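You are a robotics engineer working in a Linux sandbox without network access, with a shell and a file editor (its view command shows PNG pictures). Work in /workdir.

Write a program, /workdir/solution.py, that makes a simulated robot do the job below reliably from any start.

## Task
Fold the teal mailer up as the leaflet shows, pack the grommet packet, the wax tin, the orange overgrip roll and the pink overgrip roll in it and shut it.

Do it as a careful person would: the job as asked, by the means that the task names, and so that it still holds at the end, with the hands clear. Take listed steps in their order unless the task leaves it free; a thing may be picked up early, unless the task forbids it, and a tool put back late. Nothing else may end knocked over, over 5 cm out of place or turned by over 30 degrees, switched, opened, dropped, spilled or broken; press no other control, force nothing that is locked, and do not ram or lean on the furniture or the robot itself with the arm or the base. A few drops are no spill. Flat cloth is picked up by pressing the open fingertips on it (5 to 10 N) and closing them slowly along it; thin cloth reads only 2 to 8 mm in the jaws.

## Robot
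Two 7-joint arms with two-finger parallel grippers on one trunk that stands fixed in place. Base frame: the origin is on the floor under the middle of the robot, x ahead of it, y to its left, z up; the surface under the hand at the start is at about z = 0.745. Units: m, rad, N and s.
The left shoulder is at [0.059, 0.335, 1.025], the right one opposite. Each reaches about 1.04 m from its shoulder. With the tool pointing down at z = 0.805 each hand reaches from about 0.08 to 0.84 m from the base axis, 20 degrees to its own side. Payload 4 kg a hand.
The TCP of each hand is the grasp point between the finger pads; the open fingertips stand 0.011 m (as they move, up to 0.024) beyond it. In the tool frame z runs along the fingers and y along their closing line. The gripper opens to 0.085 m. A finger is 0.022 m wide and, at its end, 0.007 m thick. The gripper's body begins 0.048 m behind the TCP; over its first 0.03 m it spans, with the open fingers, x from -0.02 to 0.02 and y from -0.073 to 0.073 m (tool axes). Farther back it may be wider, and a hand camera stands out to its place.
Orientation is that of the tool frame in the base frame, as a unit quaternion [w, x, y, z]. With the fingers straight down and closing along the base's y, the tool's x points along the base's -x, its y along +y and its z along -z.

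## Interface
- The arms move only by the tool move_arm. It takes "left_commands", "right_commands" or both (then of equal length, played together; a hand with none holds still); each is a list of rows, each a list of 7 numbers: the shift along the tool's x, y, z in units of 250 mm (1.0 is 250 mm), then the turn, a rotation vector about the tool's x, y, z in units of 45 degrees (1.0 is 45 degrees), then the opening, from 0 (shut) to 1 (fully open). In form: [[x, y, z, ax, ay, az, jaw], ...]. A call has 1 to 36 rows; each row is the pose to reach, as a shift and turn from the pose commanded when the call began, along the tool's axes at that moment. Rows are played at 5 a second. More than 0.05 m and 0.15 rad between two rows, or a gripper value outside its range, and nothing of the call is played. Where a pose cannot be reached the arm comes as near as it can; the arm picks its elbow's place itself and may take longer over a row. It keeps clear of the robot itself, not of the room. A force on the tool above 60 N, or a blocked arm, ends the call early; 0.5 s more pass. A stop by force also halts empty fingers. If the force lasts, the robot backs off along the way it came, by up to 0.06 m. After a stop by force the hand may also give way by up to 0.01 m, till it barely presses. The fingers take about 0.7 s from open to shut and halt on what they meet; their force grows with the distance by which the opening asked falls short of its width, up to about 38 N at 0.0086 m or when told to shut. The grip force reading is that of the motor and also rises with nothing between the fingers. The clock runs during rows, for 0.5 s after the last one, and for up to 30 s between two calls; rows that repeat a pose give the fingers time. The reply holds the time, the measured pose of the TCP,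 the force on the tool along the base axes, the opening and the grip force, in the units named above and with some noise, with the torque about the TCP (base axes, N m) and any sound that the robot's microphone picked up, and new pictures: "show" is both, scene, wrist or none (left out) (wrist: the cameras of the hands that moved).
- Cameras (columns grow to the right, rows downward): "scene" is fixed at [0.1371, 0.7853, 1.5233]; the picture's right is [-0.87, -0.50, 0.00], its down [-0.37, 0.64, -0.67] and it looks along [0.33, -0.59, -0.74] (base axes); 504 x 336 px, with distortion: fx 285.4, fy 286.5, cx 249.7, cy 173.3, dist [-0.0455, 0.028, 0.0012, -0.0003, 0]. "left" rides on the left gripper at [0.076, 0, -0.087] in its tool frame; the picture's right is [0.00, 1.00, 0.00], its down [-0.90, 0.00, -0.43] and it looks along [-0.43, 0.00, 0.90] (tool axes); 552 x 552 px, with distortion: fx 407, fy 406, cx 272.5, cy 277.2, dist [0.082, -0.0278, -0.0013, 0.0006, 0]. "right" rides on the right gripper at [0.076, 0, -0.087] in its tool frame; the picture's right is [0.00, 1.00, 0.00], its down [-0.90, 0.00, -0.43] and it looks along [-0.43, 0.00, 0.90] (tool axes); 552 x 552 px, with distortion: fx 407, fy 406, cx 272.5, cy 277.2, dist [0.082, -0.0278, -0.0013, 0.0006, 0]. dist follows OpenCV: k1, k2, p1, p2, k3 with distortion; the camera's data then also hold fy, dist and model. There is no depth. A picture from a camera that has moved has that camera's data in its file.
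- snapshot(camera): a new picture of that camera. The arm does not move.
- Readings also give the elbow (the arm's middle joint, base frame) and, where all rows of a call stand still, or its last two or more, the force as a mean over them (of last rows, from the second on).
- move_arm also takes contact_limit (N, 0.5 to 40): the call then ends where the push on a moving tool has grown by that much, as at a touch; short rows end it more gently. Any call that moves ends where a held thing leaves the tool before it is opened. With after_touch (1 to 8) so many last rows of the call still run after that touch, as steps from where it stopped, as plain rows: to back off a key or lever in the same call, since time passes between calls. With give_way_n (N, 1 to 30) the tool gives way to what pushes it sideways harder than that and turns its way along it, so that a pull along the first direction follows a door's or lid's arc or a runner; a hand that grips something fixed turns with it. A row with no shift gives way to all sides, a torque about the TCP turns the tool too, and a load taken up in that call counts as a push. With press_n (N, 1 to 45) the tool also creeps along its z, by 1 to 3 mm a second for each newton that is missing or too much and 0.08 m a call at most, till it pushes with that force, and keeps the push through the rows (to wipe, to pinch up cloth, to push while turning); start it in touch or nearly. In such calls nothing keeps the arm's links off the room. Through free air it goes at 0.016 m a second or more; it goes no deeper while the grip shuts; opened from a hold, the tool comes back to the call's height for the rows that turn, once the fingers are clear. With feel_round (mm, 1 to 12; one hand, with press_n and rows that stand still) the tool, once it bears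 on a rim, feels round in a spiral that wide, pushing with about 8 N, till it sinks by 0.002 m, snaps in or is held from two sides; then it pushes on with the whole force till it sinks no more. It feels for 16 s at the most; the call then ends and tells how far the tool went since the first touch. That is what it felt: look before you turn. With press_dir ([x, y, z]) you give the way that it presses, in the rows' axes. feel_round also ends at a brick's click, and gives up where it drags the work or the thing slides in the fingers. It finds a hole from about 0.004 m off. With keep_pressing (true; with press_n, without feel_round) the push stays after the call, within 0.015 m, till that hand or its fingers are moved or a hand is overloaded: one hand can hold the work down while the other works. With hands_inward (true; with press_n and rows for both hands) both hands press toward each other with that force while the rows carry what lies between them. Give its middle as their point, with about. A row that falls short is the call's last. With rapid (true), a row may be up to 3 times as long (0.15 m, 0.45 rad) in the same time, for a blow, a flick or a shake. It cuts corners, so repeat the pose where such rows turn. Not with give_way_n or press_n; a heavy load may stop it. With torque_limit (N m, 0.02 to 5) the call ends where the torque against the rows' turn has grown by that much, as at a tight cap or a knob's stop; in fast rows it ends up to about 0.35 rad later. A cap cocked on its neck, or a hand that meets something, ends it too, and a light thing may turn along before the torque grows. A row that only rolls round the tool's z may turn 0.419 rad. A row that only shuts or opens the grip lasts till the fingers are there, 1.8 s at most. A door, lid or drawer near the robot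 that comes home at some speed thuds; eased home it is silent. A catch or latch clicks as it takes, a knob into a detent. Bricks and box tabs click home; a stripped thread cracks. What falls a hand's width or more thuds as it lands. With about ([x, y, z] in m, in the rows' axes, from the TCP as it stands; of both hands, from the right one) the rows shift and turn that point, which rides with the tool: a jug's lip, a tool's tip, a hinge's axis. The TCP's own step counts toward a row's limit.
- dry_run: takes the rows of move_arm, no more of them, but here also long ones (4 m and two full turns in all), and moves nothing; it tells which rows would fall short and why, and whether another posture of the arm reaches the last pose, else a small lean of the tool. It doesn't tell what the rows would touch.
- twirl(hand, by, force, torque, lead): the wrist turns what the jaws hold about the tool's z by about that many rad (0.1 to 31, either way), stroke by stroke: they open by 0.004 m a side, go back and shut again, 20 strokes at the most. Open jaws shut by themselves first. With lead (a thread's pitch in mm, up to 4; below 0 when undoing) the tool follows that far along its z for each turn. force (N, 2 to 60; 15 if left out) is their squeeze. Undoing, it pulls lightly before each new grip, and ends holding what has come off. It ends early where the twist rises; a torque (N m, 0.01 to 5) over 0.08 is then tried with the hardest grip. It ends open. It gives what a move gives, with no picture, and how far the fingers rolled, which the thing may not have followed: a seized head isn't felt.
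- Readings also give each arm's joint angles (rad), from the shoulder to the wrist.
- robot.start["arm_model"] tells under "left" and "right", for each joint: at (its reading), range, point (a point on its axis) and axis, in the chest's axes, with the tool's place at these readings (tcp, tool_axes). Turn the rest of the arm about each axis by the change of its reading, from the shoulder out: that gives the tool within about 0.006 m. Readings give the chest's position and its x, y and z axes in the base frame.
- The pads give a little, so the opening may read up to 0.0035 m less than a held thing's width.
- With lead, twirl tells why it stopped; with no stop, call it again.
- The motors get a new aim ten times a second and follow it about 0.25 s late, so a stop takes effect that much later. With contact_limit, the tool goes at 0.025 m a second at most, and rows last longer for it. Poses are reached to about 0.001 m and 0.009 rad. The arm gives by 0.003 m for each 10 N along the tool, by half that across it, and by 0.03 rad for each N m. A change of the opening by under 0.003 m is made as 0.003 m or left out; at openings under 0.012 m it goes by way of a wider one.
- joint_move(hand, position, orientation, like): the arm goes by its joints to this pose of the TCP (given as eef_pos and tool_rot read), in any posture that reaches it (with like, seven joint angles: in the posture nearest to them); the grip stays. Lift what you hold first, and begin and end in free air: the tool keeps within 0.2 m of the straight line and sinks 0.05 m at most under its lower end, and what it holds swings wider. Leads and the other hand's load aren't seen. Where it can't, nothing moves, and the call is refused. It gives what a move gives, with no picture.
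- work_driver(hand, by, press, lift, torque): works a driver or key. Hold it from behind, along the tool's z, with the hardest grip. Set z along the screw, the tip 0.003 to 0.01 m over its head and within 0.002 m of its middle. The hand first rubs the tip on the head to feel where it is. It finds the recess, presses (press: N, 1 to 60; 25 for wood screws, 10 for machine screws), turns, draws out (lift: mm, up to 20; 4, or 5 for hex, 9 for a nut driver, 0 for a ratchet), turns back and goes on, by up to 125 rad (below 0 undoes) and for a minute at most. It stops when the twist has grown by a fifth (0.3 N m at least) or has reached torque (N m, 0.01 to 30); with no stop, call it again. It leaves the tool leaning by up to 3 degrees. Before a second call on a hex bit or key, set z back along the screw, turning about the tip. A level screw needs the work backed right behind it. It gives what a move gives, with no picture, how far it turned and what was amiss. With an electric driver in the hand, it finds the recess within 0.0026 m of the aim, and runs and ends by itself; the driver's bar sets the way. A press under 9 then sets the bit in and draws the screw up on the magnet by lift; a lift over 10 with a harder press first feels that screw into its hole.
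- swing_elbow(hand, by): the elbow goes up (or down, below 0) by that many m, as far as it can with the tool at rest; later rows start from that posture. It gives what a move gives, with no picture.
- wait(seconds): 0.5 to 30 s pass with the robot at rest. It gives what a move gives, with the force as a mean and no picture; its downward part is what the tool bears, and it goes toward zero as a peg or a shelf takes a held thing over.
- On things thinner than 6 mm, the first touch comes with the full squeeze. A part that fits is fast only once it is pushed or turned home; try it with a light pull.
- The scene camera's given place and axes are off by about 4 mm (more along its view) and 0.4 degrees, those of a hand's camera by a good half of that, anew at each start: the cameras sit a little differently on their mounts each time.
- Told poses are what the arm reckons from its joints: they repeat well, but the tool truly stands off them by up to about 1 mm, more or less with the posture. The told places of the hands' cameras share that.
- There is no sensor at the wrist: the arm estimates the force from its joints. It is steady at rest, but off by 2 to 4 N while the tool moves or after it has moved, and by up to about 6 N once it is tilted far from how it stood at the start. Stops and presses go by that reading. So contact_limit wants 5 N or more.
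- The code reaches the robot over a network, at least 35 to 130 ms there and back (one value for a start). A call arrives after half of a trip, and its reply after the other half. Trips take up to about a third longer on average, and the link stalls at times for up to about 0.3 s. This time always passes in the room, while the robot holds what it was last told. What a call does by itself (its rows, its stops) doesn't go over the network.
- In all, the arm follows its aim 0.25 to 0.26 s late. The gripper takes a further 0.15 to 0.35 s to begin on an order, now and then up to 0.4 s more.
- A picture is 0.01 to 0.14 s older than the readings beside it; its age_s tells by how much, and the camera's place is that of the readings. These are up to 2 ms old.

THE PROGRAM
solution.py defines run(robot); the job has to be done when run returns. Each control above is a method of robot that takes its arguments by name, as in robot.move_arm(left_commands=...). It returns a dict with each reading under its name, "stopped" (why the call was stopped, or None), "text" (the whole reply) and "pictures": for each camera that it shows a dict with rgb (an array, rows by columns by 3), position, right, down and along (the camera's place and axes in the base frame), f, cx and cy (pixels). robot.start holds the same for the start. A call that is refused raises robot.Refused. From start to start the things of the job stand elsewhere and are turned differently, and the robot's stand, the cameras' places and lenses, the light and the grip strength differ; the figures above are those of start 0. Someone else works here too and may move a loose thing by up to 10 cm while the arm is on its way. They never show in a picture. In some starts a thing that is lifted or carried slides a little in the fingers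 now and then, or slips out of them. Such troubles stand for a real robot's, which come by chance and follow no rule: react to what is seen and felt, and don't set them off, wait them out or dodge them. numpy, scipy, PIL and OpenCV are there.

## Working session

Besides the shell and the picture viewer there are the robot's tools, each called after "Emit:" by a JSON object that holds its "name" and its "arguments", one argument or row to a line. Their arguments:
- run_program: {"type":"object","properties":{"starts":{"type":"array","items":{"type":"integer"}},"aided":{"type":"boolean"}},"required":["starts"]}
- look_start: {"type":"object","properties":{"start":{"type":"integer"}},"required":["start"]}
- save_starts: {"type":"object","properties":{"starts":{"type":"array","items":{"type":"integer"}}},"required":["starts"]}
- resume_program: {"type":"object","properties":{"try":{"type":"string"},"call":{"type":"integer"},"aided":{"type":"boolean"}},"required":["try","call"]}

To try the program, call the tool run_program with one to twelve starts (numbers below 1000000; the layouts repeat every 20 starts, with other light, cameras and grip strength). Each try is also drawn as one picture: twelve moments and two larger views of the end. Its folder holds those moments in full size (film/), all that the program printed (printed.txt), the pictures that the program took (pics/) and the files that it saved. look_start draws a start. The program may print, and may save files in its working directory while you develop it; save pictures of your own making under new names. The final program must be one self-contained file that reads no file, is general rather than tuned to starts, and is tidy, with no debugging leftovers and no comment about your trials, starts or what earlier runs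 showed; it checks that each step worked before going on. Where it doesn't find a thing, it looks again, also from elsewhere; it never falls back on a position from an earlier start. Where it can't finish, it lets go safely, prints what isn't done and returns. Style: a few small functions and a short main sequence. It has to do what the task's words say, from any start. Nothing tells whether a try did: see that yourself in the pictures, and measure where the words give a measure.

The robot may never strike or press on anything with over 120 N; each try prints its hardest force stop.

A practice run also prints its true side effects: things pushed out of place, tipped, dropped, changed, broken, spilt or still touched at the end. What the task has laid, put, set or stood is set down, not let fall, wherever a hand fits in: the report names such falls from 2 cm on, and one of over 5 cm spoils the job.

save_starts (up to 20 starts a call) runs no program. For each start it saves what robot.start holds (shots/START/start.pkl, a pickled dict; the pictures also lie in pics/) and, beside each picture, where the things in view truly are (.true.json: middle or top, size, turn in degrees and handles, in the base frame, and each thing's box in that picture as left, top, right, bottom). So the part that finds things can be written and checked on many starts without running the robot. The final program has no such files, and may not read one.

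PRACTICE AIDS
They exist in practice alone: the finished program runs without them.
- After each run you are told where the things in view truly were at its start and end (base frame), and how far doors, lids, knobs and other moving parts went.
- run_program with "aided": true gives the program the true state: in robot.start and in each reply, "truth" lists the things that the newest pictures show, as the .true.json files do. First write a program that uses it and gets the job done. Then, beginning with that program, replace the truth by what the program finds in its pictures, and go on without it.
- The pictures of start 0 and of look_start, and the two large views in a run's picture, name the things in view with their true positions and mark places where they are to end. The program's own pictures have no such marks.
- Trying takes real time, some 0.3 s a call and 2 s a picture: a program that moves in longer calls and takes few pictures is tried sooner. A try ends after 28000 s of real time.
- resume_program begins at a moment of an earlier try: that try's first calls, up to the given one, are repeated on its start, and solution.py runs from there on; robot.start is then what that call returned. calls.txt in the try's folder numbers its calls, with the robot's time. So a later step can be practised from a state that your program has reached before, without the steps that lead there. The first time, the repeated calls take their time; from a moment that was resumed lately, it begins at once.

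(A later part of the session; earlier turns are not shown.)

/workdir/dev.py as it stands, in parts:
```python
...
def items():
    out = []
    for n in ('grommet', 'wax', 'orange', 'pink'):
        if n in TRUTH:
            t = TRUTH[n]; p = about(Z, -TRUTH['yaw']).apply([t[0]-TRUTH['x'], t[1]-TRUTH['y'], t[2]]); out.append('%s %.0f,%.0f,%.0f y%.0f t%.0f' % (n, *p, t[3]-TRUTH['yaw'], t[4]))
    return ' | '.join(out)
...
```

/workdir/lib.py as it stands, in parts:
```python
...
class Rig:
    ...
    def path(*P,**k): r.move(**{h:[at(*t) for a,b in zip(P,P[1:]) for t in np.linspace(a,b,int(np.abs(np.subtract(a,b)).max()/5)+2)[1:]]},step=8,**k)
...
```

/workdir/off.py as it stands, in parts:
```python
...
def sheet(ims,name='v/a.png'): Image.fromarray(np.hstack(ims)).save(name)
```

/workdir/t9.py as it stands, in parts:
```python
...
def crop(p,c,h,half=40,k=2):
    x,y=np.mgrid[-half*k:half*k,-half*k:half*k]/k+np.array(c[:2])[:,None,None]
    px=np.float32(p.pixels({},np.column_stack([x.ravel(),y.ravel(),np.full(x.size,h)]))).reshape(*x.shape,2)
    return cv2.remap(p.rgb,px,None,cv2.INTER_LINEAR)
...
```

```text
truly, at the end (base frame, m): teal mailer middle [0.543, 0.166, 0.746], turned -87.0 degrees; teal mailer right wall top middle [0.548, 0.066, 0.809], turned to 92.1 degrees (shut 90.0, open 0.0); teal mailer left wall top middle [0.538, 0.266, 0.809], turned to 91.7 degrees (shut 90.0, open 0.0); teal mailer right lid wing middle [0.547, 0.073, 0.784], turned to 89.0 degrees (shut 90.0, open 0.0); teal mailer right front ear middle [0.511, 0.064, 0.777], turned to 89.6 degrees (shut 90.0, open 0.0); teal mailer left lid wing middle [0.538, 0.258, 0.784], turned to 89.0 degrees (shut 90.0, open 0.0); teal mailer left front ear middle [0.501, 0.264, 0.777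], turned to 89.6 degrees (shut 90.0, open 0.0); teal mailer right outer wall middle [0.548, 0.062, 0.778], turned to 89.6 degrees (shut 90.0, open 0.0); teal mailer lid middle [0.543, 0.166, 0.808], turned to 90.2 degrees (shut 90.0, open 0.0); teal mailer right inner wall middle [0.548, 0.069, 0.778], turned to 87.2 degrees (shut 90.0, open 0.0); teal mailer left outer wall middle [0.538, 0.269, 0.778], turned to 89.6 degrees (shut 90.0, open 0.0); teal mailer left inner wall middle [0.538, 0.262, 0.778], turned to 87.6 degrees (shut 90.0, open 0.0); teal mailer tuck flap middle [0.479, 0.163, 0.778], turned to 89.4 degrees (shut 90.0, open 0.0); teal mailer front wall middle [0.476, 0.162, 0.778], turned to 89.1 degrees (shut 90.0, open 0.0); teal mailer back wall middle [0.609, 0.169, 0.778], turned to 91.2 degrees (shut 90.0, open 0.0); mailer leaflet middle [0.803, 0.133, 0.878], turned -98.0 degrees
truly, parts that move: teal mailer back wall turns from 90 (shut) to 0 (open) degrees: -0 at the start, -0 to 93.3 on the way, 91.2 at the end; teal mailer lid turns from 90 (shut) to 0 (open) degrees: 0 at the start, -2.6 to 90.2 on the way, 90.2 at the end; teal mailer left back ear turns from 90 (shut) to 0 (open) degrees: 0 at the start, -1.3 to 154.9 on the way, 89.6 at the end; teal mailer right back ear turns from 90 (shut) to 0 (open) degrees: 0 at the start, -1.3 to 152.7 on the way, 89.6 at the end; teal mailer left lid wing turns from 90 (shut) to 0 (open) degrees: 0 at the start, 0 to 90.9 on the way, 89 at the end; teal mailer left outer wall turns from 90 (shut) to 0 (open) degrees: 0 at the start, 0 to 92.5 on the way, 89.6 at the end; teal mailer right lid wing turns from 90 (shut) to 0 (open) degrees: 0 at the start, 0 to 90.4 on the way, 89 at the end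; teal mailer right outer wall turns from 90 (shut) to 0 (open) degrees: 0 at the start, 0 to 90.4 on the way, 89.6 at the end
Setback in 'stand_side': stopped in row 8 (left hand): the force on the tool passed its limit at 60 N (the readings are from after the stop); the commanded pose is now the measured one.
The mailer is folded, packed and shut.

start 2138: the program ran to its end; ended at 808 s after 488 calls; force stops 0; side effects: none; picture: runs/077_start2138/film.png
truly, at the start (base frame, m): teal mailer middle [0.457, 0.237, 0.746], turned -79.0 degrees; grommet packet middle [0.624, -0.186, 0.765], turned -179.0 degrees; teal mailer inside top [0.46, 0.238, 0.748], turned -79.0 degrees; wax tin middle [0.54, -0.181, 0.764], turned 177.0 degrees; orange overgrip roll middle [0.63, -0.086, 0.767], turned 177.0 degrees; pink overgrip roll middle [0.546, -0.081, 0.767], turned -163.0 degrees; teal mailer back wall middle [0.553, 0.256, 0.746], turned to -0.0 degrees (shut 90.0, open 0.0); teal mailer left outer wall middle [0.43, 0.369, 0.746], turned to 0.0 degrees (shut 90.0, open 0.0); teal mailer front wall middle [0.361, 0.218, 0.746], turned to 0.0 degrees (shut 90.0, open 0.0); teal mailer left back ear middle [0.526, 0.383, 0.746], turned to 0.0 degrees (shut 90.0, open 0.0); teal mailer left wall top middle [0.423, 0.404, 0.746], turned to 0.0 degrees (shut 90.0, open 0.0); teal mailer left front ear middle [0.336, 0.345, 0.746], turned to -0.0 degrees (shut 90.0, open 0.0); teal mailer right outer wall middle [0.483, 0.105, 0.746], turned to 0.0 degrees (shut 90.0, open 0.0); order board middle [0.585, -0.136, 0.749], turned 177.0 degrees; teal mailer left inner wall middle [0.417, 0.437, 0.746], turned to 0.0 degrees (shut 90.0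, open 0.0); teal mailer lid middle [0.647, 0.275, 0.746], turned to 0.0 degrees (shut 90.0, open 0.0)
truly, at the end (base frame, m): teal mailer middle [0.543, 0.165, 0.746], turned -86.0 degrees; teal mailer right wall top middle [0.549, 0.065, 0.809], turned to 91.6 degrees (shut 90.0, open 0.0); teal mailer left wall top middle [0.537, 0.265, 0.809], turned to 91.0 degrees (shut 90.0, open 0.0); teal mailer right lid wing middle [0.547, 0.073, 0.785], turned to 89.0 degrees (shut 90.0, open 0.0); teal mailer right front ear middle [0.512, 0.063, 0.777], turned to 89.6 degrees (shut 90.0, open 0.0); teal mailer left lid wing middle [0.536, 0.258, 0.785], turned to 89.0 degrees (shut 90.0, open 0.0); teal mailer lid middle [0.543, 0.165, 0.809], turned to 89.5 degrees (shut 90.0, open 0.0); teal mailer right outer wall middle [0.549, 0.062, 0.778], turned to 89.6 degrees (shut 90.0, open 0.0); teal mailer left front ear middle [0.5, 0.263, 0.777], turned to 89.6 degrees (shut 90.0, open 0.0); teal mailer right inner wall middle [0.549, 0.069, 0.778], turned to 87.8 degrees (shut 90.0, open 0.0); teal mailer left outer wall middle [0.536, 0.269, 0.778], turned to 89.6 degrees (shut 90.0, open 0.0); teal mailer left inner wall middle [0.537, 0.262, 0.778], turned to 88.4 degrees (shut 90.0, open 0.0); teal mailer tuck flap middle [0.479, 0.161, 0.78], turned to 90.2 degrees (shut 90.0, open 0.0); teal mailer front wall middle [0.476, 0.161, 0.778], turned to 89.3 degrees (shut 90.0, open 0.0); teal mailer back wall middle [0.609, 0.169, 0.778], turned to 91.0 degrees (shut 90.0, open 0.0); order board middle [0.585, -0.136, 0.749], turned 177.0 degrees
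truly, parts that move: teal mailer back wall turns from 90 (shut) to 0 (open) degrees: -0 at the start, -0 to 95.5 on the way, 91 at the end; teal mailer left outer wall turns from 90 (shut) to 0 (open) degrees: 0 at the start, 0 to 92.3 on the way, 89.6 at the end; teal mailer front wall turns from 90 (shut) to 0 (open) degrees: 0 at the start, 0 to 91.1 on the way, 89.3 at the end; teal mailer left back ear turns from 90 (shut) to 0 (open) degrees: 0 at the start, -1.3 to 155 on the way, 89.6 at the end; teal mailer left wall top turns from 90 (shut) to 0 (open) degrees: 0 at the start, 0 to 99.1 on the way, 91 at the end; teal mailer left front ear turns from 90 (shut) to 0 (open) degrees: -0 at the start, -0.9 to 157.5 on the way, 89.6 at the end; teal mailer right outer wall turns from 90 (shut) to 0 (open) degrees: 0 at the start, -0.1 to 90.4 on the way, 89.6 at the end; teal mailer left inner wall turns from 90 (shut) to 0 (open) degrees: 0 at the start, 0 to 108.6 on the way, 88.4 at the end
Setback in 'pack': the fingers missed the pink overgrip roll.
The mailer is folded, packed and shut.

start 2159: the program ran to its end; ended at 753 s after 446 calls; force stops 0; side effects: none; picture: runs/077_start2159/film.png
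truly, at the start (base frame, m): teal mailer middle [0.457, 0.238, 0.746], turned -96.0 degrees; grommet packet middle [0.406, -0.124, 0.765], turned 13.0 degrees; teal mailer inside top [0.461, 0.238, 0.748], turned -96.0 degrees; wax tin middle [0.488, -0.11, 0.764], turned 9.0 degrees; orange overgrip roll middle [0.422, -0.222, 0.767], turned 9.0 degrees; pink overgrip roll middle [0.505, -0.209, 0.767], turned 29.0 degrees; order board middle [0.455, -0.164, 0.749], turned 9.0 degrees; teal mailer back wall middle [0.555, 0.228, 0.746], turned to -0.0 degrees (shut 90.0, open 0.0); teal mailer front wall middle [0.36, 0.249, 0.746], turned to 0.0 degrees (shut 90.0, open 0.0); teal mailer right outer wall middle [0.443, 0.104, 0.746], turned to 0.0 degrees (shut 90.0, open 0.0); teal mailer left outer wall middle [0.472, 0.373, 0.746], turned to 0.0 degrees (shut 90.0, open 0.0); teal mailer right back ear middle [0.54, 0.099, 0.746], turned to 0.0 degrees (shut 90.0, open 0.0); teal mailer left back ear middle [0.567, 0.357, 0.746], turned to 0.0 degrees (shut 90.0, open 0.0); teal mailer lid middle [0.651, 0.218, 0.746], turned to 0.0 degrees (shut 90.0, open 0.0); teal mailer right wall top middle [0.439, 0.069, 0.746], turned to 0.0 degrees (shut 90.0, open 0.0); teal mailer left wall top middle [0.475, 0.407, 0.746], turned to 0.0 degrees (shut 90.0, open 0.0)
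truly, at the end (base frame, m): teal mailer middle [0.542, 0.165, 0.746], turned -87.0 degrees; teal mailer right wall top middle [0.548, 0.065, 0.809], turned to 93.2 degrees (shut 90.0, open 0.0); teal mailer left wall top middle [0.537, 0.265, 0.809], turned to 92.5 degrees (shut 90.0, open 0.0); teal mailer right lid wing middle [0.547, 0.073, 0.784], turned to 89.0 degrees (shut 90.0, open 0.0); teal mailer right front ear middle [0.511, 0.063, 0.777], turned to 89.6 degrees (shut 90.0, open 0.0); teal mailer left lid wing middle [0.536, 0.257, 0.784], turned to 89.0 degrees (shut 90.0, open 0.0); teal mailer lid middle [0.543, 0.165, 0.808], turned to 90.3 degrees (shut 90.0, open 0.0); teal mailer right outer wall middle [0.548, 0.061, 0.778], turned to 89.6 degrees (shut 90.0, open 0.0); teal mailer right inner wall middle [0.548, 0.069, 0.778], turned to 86.2 degrees (shut 90.0, open 0.0); teal mailer left front ear middle [0.5, 0.263, 0.777], turned to 89.6 degrees (shut 90.0, open 0.0); teal mailer left outer wall middle [0.536, 0.268, 0.778], turned to 89.6 degrees (shut 90.0, open 0.0); teal mailer left inner wall middle [0.537, 0.261, 0.778], turned to 86.8 degrees (shut 90.0, open 0.0); teal mailer tuck flap middle [0.479, 0.161, 0.778], turned to 89.3 degrees (shut 90.0, open 0.0); teal mailer front wall middle [0.476, 0.161, 0.778], turned to 89.3 degrees (shut 90.0, open 0.0); teal mailer back wall middle [0.608, 0.169, 0.778], turned to 91.0 degrees (shut 90.0, open 0.0); order board middle [0.455, -0.164, 0.749], turned 9.0 degrees
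truly, parts that move: teal mailer back wall turns from 90 (shut) to 0 (open) degrees: -0 at the start, -0.1 to 93.5 on the way, 91 at the end; teal mailer front wall turns from 90 (shut) to 0 (open) degrees: 0 at the start, 0 to 91.1 on the way, 89.3 at the end; teal mailer right outer wall turns from 90 (shut) to 0 (open) degrees: 0 at the start, 0 to 90.4 on the way, 89.6 at the end; teal mailer left outer wall turns from 90 (shut) to 0 (open) degrees: 0 at the start, 0 to 92.2 on the way, 89.6 at the end; teal mailer right back ear turns from 90 (shut) to 0 (open) degrees: 0 at the start, -1.2 to 154.3 on the way, 89.6 at the end; teal mailer left back ear turns from 90 (shut) to 0 (open) degrees: 0 at the start, -1.2 to 156.9 on the way, 89.6 at the end; teal mailer lid turns from 90 (shut) to 0 (open) degrees: 0 at the start, -1.6 to 90.3 on the way, 90.3 at the end; teal mailer right wall top turns from 90 (shut) to 0 (open) degrees: 0 at the start, -1.2 to 98.9 on the way, 93.2 at the end
The mailer is folded, packed and shut.

start 2180: the program ran to its end; ended at 856 s after 506 calls; force stops 0; side effects: none; picture: runs/077_start2180/film.png
truly, at the start (base frame, m): teal mailer middle [0.356, 0.292, 0.746], turned -71.0 degrees; grommet packet middle [0.403, -0.127, 0.765], turned -50.0 degrees; teal mailer inside top [0.36, 0.293, 0.748], turned -71.0 degrees; wax tin middle [0.453, -0.195, 0.764], turned -54.0 degrees; orange overgrip roll middle [0.322, -0.187, 0.767], turned -54.0 degrees; pink overgrip roll middle [0.372, -0.254, 0.767], turned -34.0 degrees; teal mailer right back ear middle [0.49, 0.2, 0.746], turned to 0.0 degrees (shut 90.0, open 0.0); teal mailer right lid wing middle [0.579, 0.246, 0.746], turned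 to 0.0 degrees (shut 90.0, open 0.0); teal mailer back wall middle [0.449, 0.323, 0.746], turned to -0.0 degrees (shut 90.0, open 0.0); teal mailer right outer wall middle [0.4, 0.164, 0.746], turned to 0.0 degrees (shut 90.0, open 0.0); teal mailer lid middle [0.54, 0.355, 0.746], turned to 0.0 degrees (shut 90.0, open 0.0); teal mailer right wall top middle [0.411, 0.131, 0.746], turned to 0.0 degrees (shut 90.0, open 0.0); teal mailer right inner wall middle [0.422, 0.098, 0.746], turned to 0.0 degrees (shut 90.0, open 0.0); teal mailer tuck flap middle [0.628, 0.385, 0.746], turned to -0.0 degrees (shut 90.0, open 0.0); teal mailer right front ear middle [0.307, 0.137, 0.746], turned to -0.0 degrees (shut 90.0, open 0.0); order board middle [0.389, -0.19, 0.749], turned -54.0 degrees
truly, at the end (base frame, m): teal mailer middle [0.544, 0.165, 0.746], turned -86.0 degrees; teal mailer right wall top middle [0.551, 0.065, 0.809], turned to 93.0 degrees (shut 90.0, open 0.0); teal mailer left wall top middle [0.538, 0.265, 0.809], turned to 90.9 degrees (shut 90.0, open 0.0); teal mailer right lid wing middle [0.55, 0.073, 0.785], turned to 89.0 degrees (shut 90.0, open 0.0); teal mailer right front ear middle [0.514, 0.063, 0.777], turned to 89.6 degrees (shut 90.0, open 0.0); teal mailer left lid wing middle [0.537, 0.257, 0.785], turned to 89.0 degrees (shut 90.0, open 0.0); teal mailer right outer wall middle [0.551, 0.062, 0.778], turned to 89.6 degrees (shut 90.0, open 0.0); teal mailer lid middle [0.545, 0.165, 0.808], turned to 89.7 degrees (shut 90.0, open 0.0); teal mailer left front ear middle [0.501, 0.262, 0.777], turned to 89.6 degrees (shut 90.0, open 0.0); teal mailer right inner wall middle [0.551, 0.069, 0.778], turned to 86.3 degrees (shut 90.0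, open 0.0); teal mailer left outer wall middle [0.537, 0.268, 0.778], turned to 89.6 degrees (shut 90.0, open 0.0); teal mailer left inner wall middle [0.538, 0.261, 0.778], turned to 88.5 degrees (shut 90.0, open 0.0); teal mailer tuck flap middle [0.481, 0.161, 0.779], turned to 89.9 degrees (shut 90.0, open 0.0); teal mailer front wall middle [0.478, 0.16, 0.778], turned to 89.1 degrees (shut 90.0, open 0.0); teal mailer back wall middle [0.61, 0.169, 0.778], turned to 91.2 degrees (shut 90.0, open 0.0); mailer leaflet middle [0.798, 0.293, 0.878], turned -91.0 degrees
truly, parts that move: teal mailer right back ear turns from 90 (shut) to 0 (open) degrees: 0 at the start, -1.2 to 153.9 on the way, 89.6 at the end; teal mailer right lid wing turns from 90 (shut) to 0 (open) degrees: 0 at the start, 0 to 90.1 on the way, 89 at the end; teal mailer back wall turns from 90 (shut) to 0 (open) degrees: -0 at the start, -0.1 to 94.9 on the way, 91.2 at the end; teal mailer right outer wall turns from 90 (shut) to 0 (open) degrees: 0 at the start, 0 to 90.8 on the way, 89.6 at the end; teal mailer lid turns from 90 (shut) to 0 (open) degrees: 0 at the start, -2.5 to 89.7 on the way, 89.7 at the end; teal mailer right wall top turns from 90 (shut) to 0 (open) degrees: 0 at the start, 0 to 99.1 on the way, 93 at the end; teal mailer right inner wall turns from 90 (shut) to 0 (open) degrees: 0 at the start, 0 to 100.8 on the way, 86.3 at the end; teal mailer tuck flap turns from 90 (shut) to 0 (open) degrees: -0 at the start, -0 to 115.9 on the way, 89.9 at the end
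Setback in 'pack': something is in the way at the grommet packet.
Setback in 'pack': the fingers can't get at the grommet packet.
Setback in 'pack': something is in the way at the wax tin.
The mailer is folded, packed and shut.

start 2203: the program ran to its end; ended at 734 s after 444 calls; force stops 0; side effects: none; picture: runs/077_start2203/film.png
truly, at the start (base frame, m): teal mailer middle [0.358, 0.216, 0.746], turned -75.0 degrees; grommet packet middle [0.345, -0.217, 0.765], turned 75.0 degrees; teal mailer inside top [0.362, 0.217, 0.748], turned -75.0 degrees; wax tin middle [0.373, -0.138, 0.764], turned 71.0 degrees; orange overgrip roll middle [0.439, -0.25, 0.767], turned 71.0 degrees; pink overgrip roll middle [0.467, -0.171, 0.767], turned 91.0 degrees; order board middle [0.404, -0.193, 0.749], turned 71.0 degrees; teal mailer back wall middle [0.453, 0.241, 0.746], turned to -0.0 degrees (shut 90.0, open 0.0); teal mailer right back ear middle [0.484, 0.115, 0.746], turned to 0.0 degrees (shut 90.0, open 0.0); teal mailer right outer wall middle [0.392, 0.085, 0.746], turned to 0.0 degrees (shut 90.0, open 0.0); red scrap tray middle [0.491, -0.425, 0.759], turned -90.0 degrees; teal mailer right wall top middle [0.401, 0.052, 0.746], turned to 0.0 degrees (shut 90.0, open 0.0); teal mailer lid middle [0.546, 0.265, 0.746], turned to 0.0 degrees (shut 90.0, open 0.0); teal mailer right lid wing middle [0.577, 0.153, 0.746], turned to 0.0 degrees (shut 90.0, open 0.0); teal mailer front wall middle [0.264, 0.191, 0.746], turned to 0.0 degrees (shut 90.0, open 0.0); teal mailer right inner wall middle [0.409, 0.018, 0.746], turned to 0.0 degrees (shut 90.0, open 0.0)
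truly, at the end (base frame, m): teal mailer middle [0.545, 0.165, 0.746], turned -86.0 degrees; teal mailer right wall top middle [0.551, 0.065, 0.809], turned to 91.7 degrees (shut 90.0, open 0.0); teal mailer left wall top middle [0.538, 0.265, 0.809], turned to 91.5 degrees (shut 90.0, open 0.0); teal mailer right lid wing middle [0.549, 0.073, 0.785], turned to 89.0 degrees (shut 90.0, open 0.0); teal mailer right front ear middle [0.514, 0.063, 0.777], turned to 89.6 degrees (shut 90.0, open 0.0); teal mailer left lid wing middle [0.538, 0.258, 0.785], turned to 89.0 degrees (shut 90.0, open 0.0); teal mailer lid middle [0.545, 0.165, 0.809], turned to 89.7 degrees (shut 90.0, open 0.0); teal mailer right outer wall middle [0.551, 0.062, 0.778], turned to 89.6 degrees (shut 90.0, open 0.0); teal mailer left front ear middle [0.501, 0.263, 0.777], turned to 89.6 degrees (shut 90.0, open 0.0); teal mailer right inner wall middle [0.551, 0.069, 0.778], turned to 87.7 degrees (shut 90.0, open 0.0); teal mailer left outer wall middle [0.538, 0.269, 0.778], turned to 89.6 degrees (shut 90.0, open 0.0); teal mailer left inner wall middle [0.539, 0.262, 0.778], turned to 87.9 degrees (shut 90.0, open 0.0); teal mailer tuck flap middle [0.481, 0.161, 0.779], turned to 89.9 degrees (shut 90.0, open 0.0); teal mailer front wall middle [0.478, 0.161, 0.778], turned to 89.1 degrees (shut 90.0, open 0.0); teal mailer back wall middle [0.61, 0.17, 0.778], turned to 91.1 degrees (shut 90.0, open 0.0); order board middle [0.404, -0.193, 0.749], turned 71.0 degrees
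truly, parts that move: teal mailer back wall turns from 90 (shut) to 0 (open) degrees: -0 at the start, -0.1 to 95.6 on the way, 91.1 at the end; teal mailer right back ear turns from 90 (shut) to 0 (open) degrees: 0 at the start, -1.3 to 153.1 on the way, 89.6 at the end; teal mailer right outer wall turns from 90 (shut) to 0 (open) degrees: 0 at the start, 0 to 90.4 on the way, 89.6 at the end; teal mailer right wall top turns from 90 (shut) to 0 (open) degrees: 0 at the start, 0 to 99.3 on the way, 91.7 at the end; teal mailer lid turns from 90 (shut) to 0 (open) degrees: 0 at the start, -2.4 to 89.7 on the way, 89.7 at the end; teal mailer right lid wing turns from 90 (shut) to 0 (open) degrees: 0 at the start, -0.1 to 90.3 on the way, 89 at the end; teal mailer front wall turns from 90 (shut) to 0 (open) degrees: 0 at the start, 0 to 90.7 on the way, 89.1 at the end; teal mailer right inner wall turns from 90 (shut) to 0 (open) degrees: 0 at the start, 0 to 105.3 on the way, 87.7 at the end
The mailer is folded, packed and shut.

start 2227: the program ran to its end; ended at 749 s after 458 calls; force stops 0; side effects: none; picture: runs/077_start2227/film.png
truly, at the start (base frame, m): teal mailer middle [0.459, 0.258, 0.746], turned -84.0 degrees; grommet packet middle [0.373, -0.117, 0.765], turned 87.0 degrees; teal mailer inside top [0.463, 0.258, 0.748], turned -84.0 degrees; wax tin middle [0.384, -0.034, 0.764], turned 83.0 degrees; orange overgrip roll middle [0.472, -0.13, 0.767], turned 83.0 degrees; pink overgrip roll middle [0.483, -0.046, 0.767], turned 103.0 degrees; order board middle [0.426, -0.082, 0.749], turned 83.0 degrees; teal mailer back wall middle [0.557, 0.267, 0.746], turned to -0.0 degrees (shut 90.0, open 0.0); teal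 mailer front wall middle [0.362, 0.248, 0.746], turned to 0.0 degrees (shut 90.0, open 0.0); teal mailer right outer wall middle [0.473, 0.123, 0.746], turned to 0.0 degrees (shut 90.0, open 0.0); teal mailer left outer wall middle [0.446, 0.392, 0.746], turned to 0.0 degrees (shut 90.0, open 0.0); teal mailer right back ear middle [0.568, 0.138, 0.746], turned to 0.0 degrees (shut 90.0, open 0.0); teal mailer left back ear middle [0.543, 0.396, 0.746], turned to 0.0 degrees (shut 90.0, open 0.0); teal mailer right inner wall middle [0.479, 0.054, 0.746], turned to 0.0 degrees (shut 90.0, open 0.0); teal mailer right wall top middle [0.476, 0.089, 0.746], turned to 0.0 degrees (shut 90.0, open 0.0); teal mailer left wall top middle [0.443, 0.427, 0.746], turned to 0.0 degrees (shut 90.0, open 0.0)
truly, at the end (base frame, m): teal mailer middle [0.544, 0.164, 0.746], turned -86.0 degrees; teal mailer right wall top middle [0.551, 0.064, 0.809], turned to 92.2 degrees (shut 90.0, open 0.0); teal mailer left wall top middle [0.537, 0.264, 0.809], turned to 91.1 degrees (shut 90.0, open 0.0); teal mailer right lid wing middle [0.549, 0.072, 0.785], turned to 89.0 degrees (shut 90.0, open 0.0); teal mailer right front ear middle [0.514, 0.061, 0.777], turned to 89.6 degrees (shut 90.0, open 0.0); teal mailer left lid wing middle [0.536, 0.256, 0.785], turned to 89.0 degrees (shut 90.0, open 0.0); teal mailer left front ear middle [0.5, 0.261, 0.777], turned to 89.6 degrees (shut 90.0, open 0.0); teal mailer lid middle [0.544, 0.164, 0.808], turned to 89.8 degrees (shut 90.0, open 0.0); teal mailer right outer wall middle [0.551, 0.061, 0.778], turned to 89.6 degrees (shut 90.0, open 0.0); teal mailer right inner wall middle [0.55, 0.068, 0.778], turned to 87.2 degrees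 (shut 90.0, open 0.0); teal mailer left outer wall middle [0.536, 0.267, 0.778], turned to 89.6 degrees (shut 90.0, open 0.0); teal mailer left inner wall middle [0.537, 0.26, 0.778], turned to 88.3 degrees (shut 90.0, open 0.0); teal mailer tuck flap middle [0.48, 0.159, 0.779], turned to 89.9 degrees (shut 90.0, open 0.0); teal mailer front wall middle [0.477, 0.159, 0.778], turned to 89.2 degrees (shut 90.0, open 0.0); teal mailer back wall middle [0.609, 0.168, 0.778], turned to 91.1 degrees (shut 90.0, open 0.0); order board middle [0.426, -0.082, 0.749], turned 83.0 degrees
truly, parts that move: teal mailer back wall turns from 90 (shut) to 0 (open) degrees: -0 at the start, -0 to 96.4 on the way, 91.1 at the end; teal mailer front wall turns from 90 (shut) to 0 (open) degrees: 0 at the start, 0 to 91 on the way, 89.2 at the end; teal mailer right outer wall turns from 90 (shut) to 0 (open) degrees: 0 at the start, 0 to 90.4 on the way, 89.6 at the end; teal mailer left outer wall turns from 90 (shut) to 0 (open) degrees: 0 at the start, 0 to 92.5 on the way, 89.6 at the end; teal mailer right back ear turns from 90 (shut) to 0 (open) degrees: 0 at the start, -1.3 to 153.5 on the way, 89.6 at the end; teal mailer left back ear turns from 90 (shut) to 0 (open) degrees: 0 at the start, -1.3 to 154.6 on the way, 89.7 at the end; teal mailer right inner wall turns from 90 (shut) to 0 (open) degrees: 0 at the start, 0 to 105.2 on the way, 87.2 at the end; teal mailer right wall top turns from 90 (shut) to 0 (open) degrees: 0 at the start, -0.5 to 99.1 on the way, 92.2 at the end
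The mailer is folded, packed and shut.

start 2250: the program ran to its end; ended at 812 s after 480 calls; force stops 1, the hardest at 60 N; side effects: none; picture: runs/077_start2250/film.png
truly, at the start (base frame, m): teal mailer middle [0.416, 0.162, 0.746], turned -86.0 degrees; grommet packet middle [0.487, -0.274, 0.765], turned -113.0 degrees; teal mailer inside top [0.42, 0.162, 0.748], turned -86.0 degrees; wax tin middle [0.449, -0.349, 0.764], turned -117.0 degrees; orange overgrip roll middle [0.397, -0.229, 0.767], turned -117.0 degrees; pink overgrip roll middle [0.36, -0.304, 0.767], turned -97.0 degrees; order board middle [0.425, -0.29, 0.749], turned -117.0 degrees; red scrap tray middle [0.541, -0.525, 0.759], turned -90.0 degrees; teal mailer right front ear middle [0.327, 0.026, 0.746], turned to -0.0 degrees (shut 90.0, open 0.0); teal mailer right outer wall middle [0.424, 0.027, 0.746], turned to 0.0 degrees (shut 90.0, open 0.0); teal mailer right wall top middle [0.426, -0.008, 0.746], turned to 0.0 degrees (shut 90.0, open 0.0); teal mailer right inner wall middle [0.428, -0.042, 0.746], turned to 0.0 degrees (shut 90.0, open 0.0); teal mailer front wall middle [0.318, 0.156, 0.746], turned to 0.0 degrees (shut 90.0, open 0.0); white butt cap middle [0.521, -0.639, 0.76], turned -90.0 degrees; teal mailer right back ear middle [0.52, 0.038, 0.746], turned to 0.0 degrees (shut 90.0, open 0.0); teal mailer back wall middle [0.514, 0.168, 0.746], turned to -0.0 degrees (shut 90.0, open 0.0)
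truly, at the end (base frame, m): teal mailer middle [0.544, 0.163, 0.746], turned -86.0 degrees; teal mailer right wall top middle [0.55, 0.064, 0.809], turned to 91.8 degrees (shut 90.0, open 0.0); teal mailer left wall top middle [0.537, 0.263, 0.809], turned to 90.5 degrees (shut 90.0, open 0.0); teal mailer right lid wing middle [0.55, 0.071, 0.784], turned to 89.0 degrees (shut 90.0, open 0.0); teal mailer right front ear middle [0.514, 0.061, 0.777], turned to 89.6 degrees (shut 90.0, open 0.0); teal mailer left lid wing middle [0.537, 0.256, 0.784], turned to 89.0 degrees (shut 90.0, open 0.0); teal mailer left front ear middle [0.5, 0.261, 0.777], turned to 89.6 degrees (shut 90.0, open 0.0); teal mailer lid middle [0.544, 0.164, 0.808], turned to 90.8 degrees (shut 90.0, open 0.0); teal mailer right outer wall middle [0.551, 0.06, 0.778], turned to 89.6 degrees (shut 90.0, open 0.0); teal mailer right inner wall middle [0.55, 0.067, 0.778], turned to 87.5 degrees (shut 90.0, open 0.0); teal mailer left outer wall middle [0.536, 0.267, 0.778], turned to 89.6 degrees (shut 90.0, open 0.0); teal mailer left inner wall middle [0.537, 0.26, 0.778], turned to 88.9 degrees (shut 90.0, open 0.0); teal mailer tuck flap middle [0.48, 0.159, 0.778], turned to 88.8 degrees (shut 90.0, open 0.0); teal mailer front wall middle [0.477, 0.159, 0.778], turned to 89.5 degrees (shut 90.0, open 0.0); teal mailer back wall middle [0.61, 0.168, 0.778], turned to 90.7 degrees (shut 90.0, open 0.0); mailer leaflet middle [0.852, 0.148, 0.878], turned -97.0 degrees
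truly, parts that move: teal mailer right front ear turns from 90 (shut) to 0 (open) degrees: -0 at the start, -0.9 to 154.8 on the way, 89.6 at the end; teal mailer right outer wall turns from 90 (shut) to 0 (open) degrees: 0 at the start, 0 to 90.4 on the way, 89.6 at the end; teal mailer right wall top turns from 90 (shut) to 0 (open) degrees: 0 at the start, -0.9 to 98.7 on the way, 91.8 at the end; teal mailer right inner wall turns from 90 (shut) to 0 (open) degrees: 0 at the start, -0.1 to 107.1 on the way, 87.5 at the end; teal mailer front wall turns from 90 (shut) to 0 (open) degrees: 0 at the start, 0 to 91 on the way, 89.5 at the end; teal mailer right back ear turns from 90 (shut) to 0 (open) degrees: 0 at the start, -1.3 to 152.6 on the way, 89.6 at the end; teal mailer back wall turns from 90 (shut) to 0 (open) degrees: -0 at the start, -0.1 to 96.5 on the way, 90.7 at the end; teal mailer left outer wall turns from 90 (shut) to 0 (open) degrees: 0 at the start, 0 to 93.5 on the way, 89.6 at the end
Setback in 'fold_front': stopped in row 7 (left hand): the force on the tool passed its limit at 60 N (the readings are from after the stop); the commanded pose is now the measured one.
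The mailer is folded, packed and shut.
```

```bash
cd /workdir; cat > sheet.py <<'E'
"sheet.py RUN: packed and shut pictures of a batch"
from PIL import Image, ImageDraw
import glob, os, sys
D=sorted(glob.glob(f'runs/{sys.argv[1]}_start*'))
W,H=220,184
im=Image.new('RGB',(W*6,H*4))
for i,d in enumerate(D):
    fs=sorted(glob.glob(d+'/pics/*.png'))
    nums={int(n.split('_')[0]):n.split('_')[1] for n in (os.path.basename(f)[:-4] for f in fs)}
    k=max(k for k,v in nums.items() if v=='right' and (k-1) not in nums and (k+1) not in nums)
    p=Image.open(f'{d}/pics/{k:03d}_right.png').convert('RGB').crop((100,80,460,380)).resize((W,H))
    ImageDraw.Draw(p).text((4,4),d.split('start')[1],fill=(255,0,0))
    im.paste(p,(2*W*(i%3),H*(i//3)))
    p=Image.open(sorted(glob.glob(d+'/pics/*_right.png'))[-1]).convert('RGB').crop((110,60,440,335)).resize((W,H))
    im.paste(p,(2*W*(i%3)+W,H*(i//3)))
im.save('/tmp/sheet.png')
E
python3 sheet.py 077
cat > picks.py <<'E'
"picks.py TRY: right camera pictures of the packing"
from PIL import Image, ImageDraw
import glob, os, sys
d='runs/'+sys.argv[1]
nums={int(n.split('_')[0]):n.split('_')[1] for n in (os.path.basename(f)[:-4] for f in glob.glob(d+'/pics/*.png'))}
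ks=[k for k,v in sorted(nums.items()) if v=='right' and k>280 and (k-1) not in nums][:int(sys.argv[2]) if len(sys.argv)>2 else 99]
W=276; im=Image.new('RGB',(W*5,W*((len(ks)+4)//5)))
for i,k in enumerate(ks):
    p=Image.open(f'{d}/pics/{k:03d}_right.png').convert('RGB').resize((W,W)); ImageDraw.Draw(p).text((4,4),str(k),fill=(255,255,0)); im.paste(p,(W*(i%5),W*(i//5)))
im.save('/tmp/picks.png')
E
python3 picks.py 077_start2180
```

```text
(no output)
```

View /tmp/sheet.png

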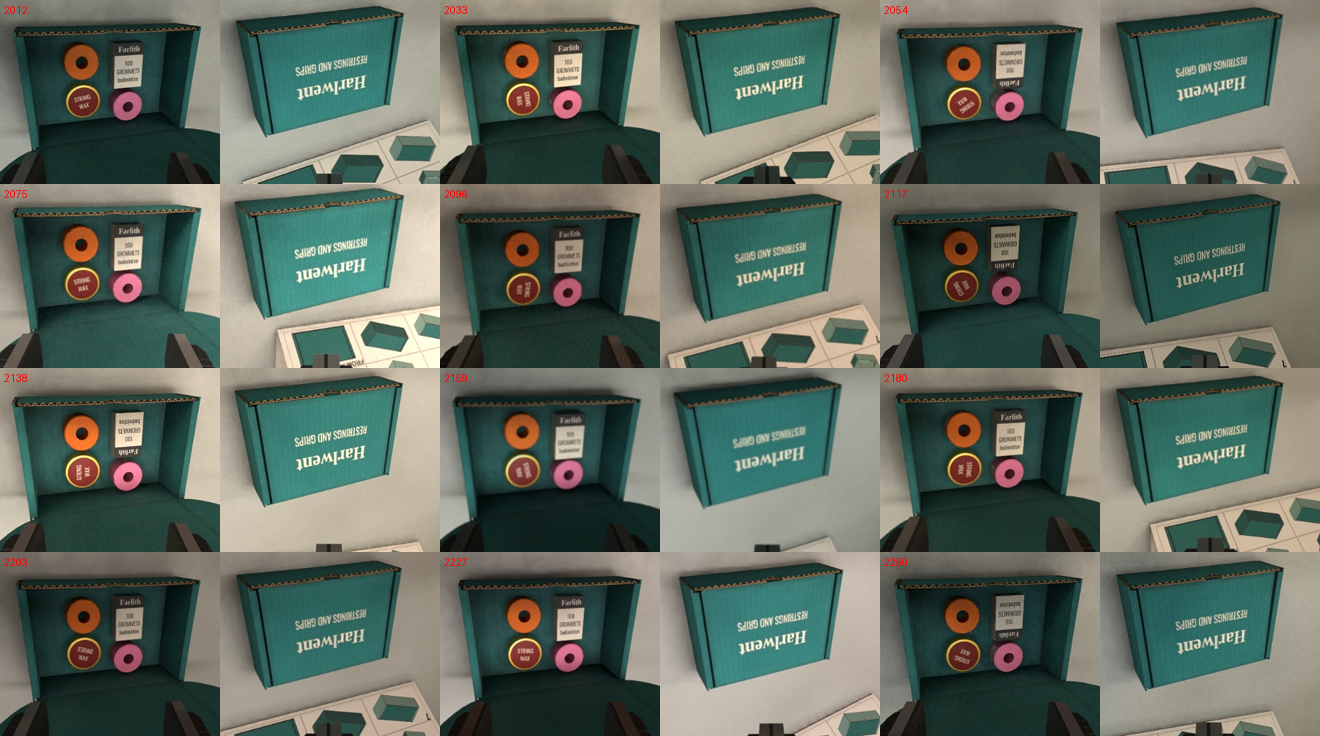

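View /tmp/picks.png

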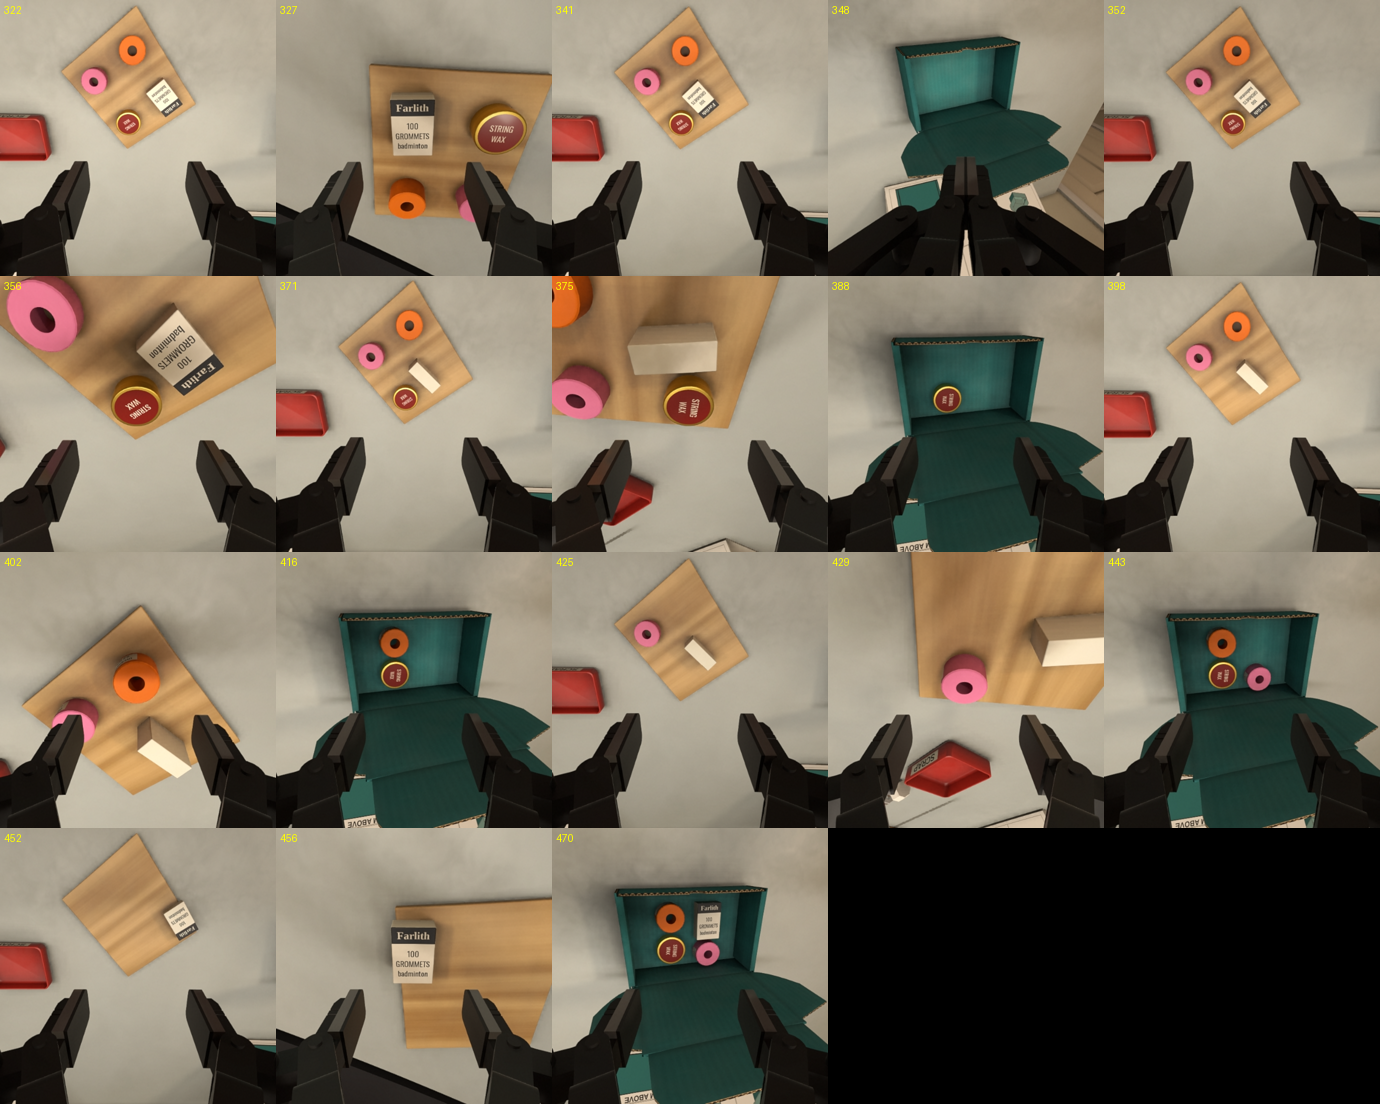

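```bash
cd /workdir; for f in $(grep -l "passed its limit" runs/072_start*/log.txt); do echo $f; grep -B9 -A1 "passed its limit" $f | cut -c1-190; done; cat src/4_*.py | head -5; ls src
```

```text
runs/072_start109/log.txt
#174 lift_flap:656 Lhold F[-1 -3 32] R[251  -1   0] d[ 0.2 -0.6  3.4] g0 F[-1  0  5]
#175 lift_flap:658 Lhold F[-1 -3 32] R[250  -1   0] d[ 0.  -0.9  0.4] g0 F[-2  1  1]
#176 lift_flap:661 Lhold F[-1 -3 32] R[244  -1   0] d[ 4.3 -0.5  0.3] g0 F[ 5 -1  2]
#177 lift_flap:661 Lhold F[-1 -3 32] R[244   0   0] d[ 6.5 -0.5  0.4] g0 F[ 8 -1  3]
#178 lift_flap:669 Lhold F[-1 -3 32] R[220   0  48] d[2.9 0.4 0.8] g0 F[3 1 4]
#179 lift_flap:670 Lhold F[-1 -3 32] R[254   0  10] d[ 0.6 -0.4  0.3] g0 F[0 0 0]
#180 stand_side:791 Lhold F[-1 -3 32] R[137  -1 112] d[ 0.1 -1.   0.7] g0 F[ 2 -1  1]
#181 stand_side:792 Lhold F[-1 -2 32] R[245   0  75] d[-0.3 -0.2 -0.2] g0 F[0 0 1]
#182 stand_side:793 Lhold F[-1 -2 33] R[210   0  33] d[ 0.9 -0.3  0.1] g0 F[ 3  1 -2]
#183 stand_side:794 Lhold F[-2  1  4] R[167   1  22] d[ 58.5   1.2 -31.8] g0 F[ 2  1 -1] stopped in row 8 (left hand): the force on the tool passed its limit at 60 N (the readings are from a
#184 back_off:639 L[-36  -2   8] d[ 0.1 -0.   0. ] g0 F[-2  1  2]
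runs/072_start4/log.txt
#175 lift_flap:655 Lhold F[ 1 -6 34] R[251  -1   5] d[ 0.2 -1.1  0.3] g0 F[0 2 2]
#176 lift_flap:656 Lhold F[ 1 -6 33] R[251  -1   0] d[ 0.5 -0.6  2.7] g0 F[-1  1  7]
#177 lift_flap:658 Lhold F[ 1 -6 34] R[251   0   0] d[ 0.8 -0.2  0.3] g0 F[0 2 5]
#178 lift_flap:661 Lhold F[ 1 -6 34] R[246   0   0] d[ 6.8 -0.3  0.6] g0 F[8 1 5]
#179 lift_flap:669 Lhold F[ 0 -6 33] R[225   0  49] d[5.5 0.  1.8] g0 F[ 8 -1  6]
#180 lift_flap:670 Lhold F[ 1 -6 34] R[256   0  10] d[ 0.7 -0.1 -0.1] g0 F[-2  1  3]
#181 stand_side:791 Lhold F[ 1 -6 33] R[138  -1 112] d[ 1.  -0.6  0.4] g0 F[0 1 3]
#182 stand_side:792 Lhold F[ 0 -6 34] R[245   1  75] d[ 0.3  0.6 -0. ] g0 F[ 0  1 -2]
#183 stand_side:793 Lhold F[ 1 -5 33] R[208   0  33] d[-0.7  0.1 -0.2] g0 F[0 3 1]
#184 stand_side:794 Lhold F[0 1 0] R[166   3  24] d[ 57.9   2.9 -29.9] g0 F[-2  4  1] stopped in row 8 (left hand): the force on the tool passed its limit at 60 N (the readings are from afte
#185 back_off:639 L[-36  -3   8] d[-0.1 -0.  -0.1] g0 F[1 1 2]
# ---------------------------------------------------------------- the arms

POSTURE = [-0.2, 0.5, -0.7, 1.45, 0.3, 1.4, 2.5]


1_base.py
2_model.py
3_vision.py
4_rig.py
5_fold.py
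6_pack.py
7_close.py
8_main.py
```

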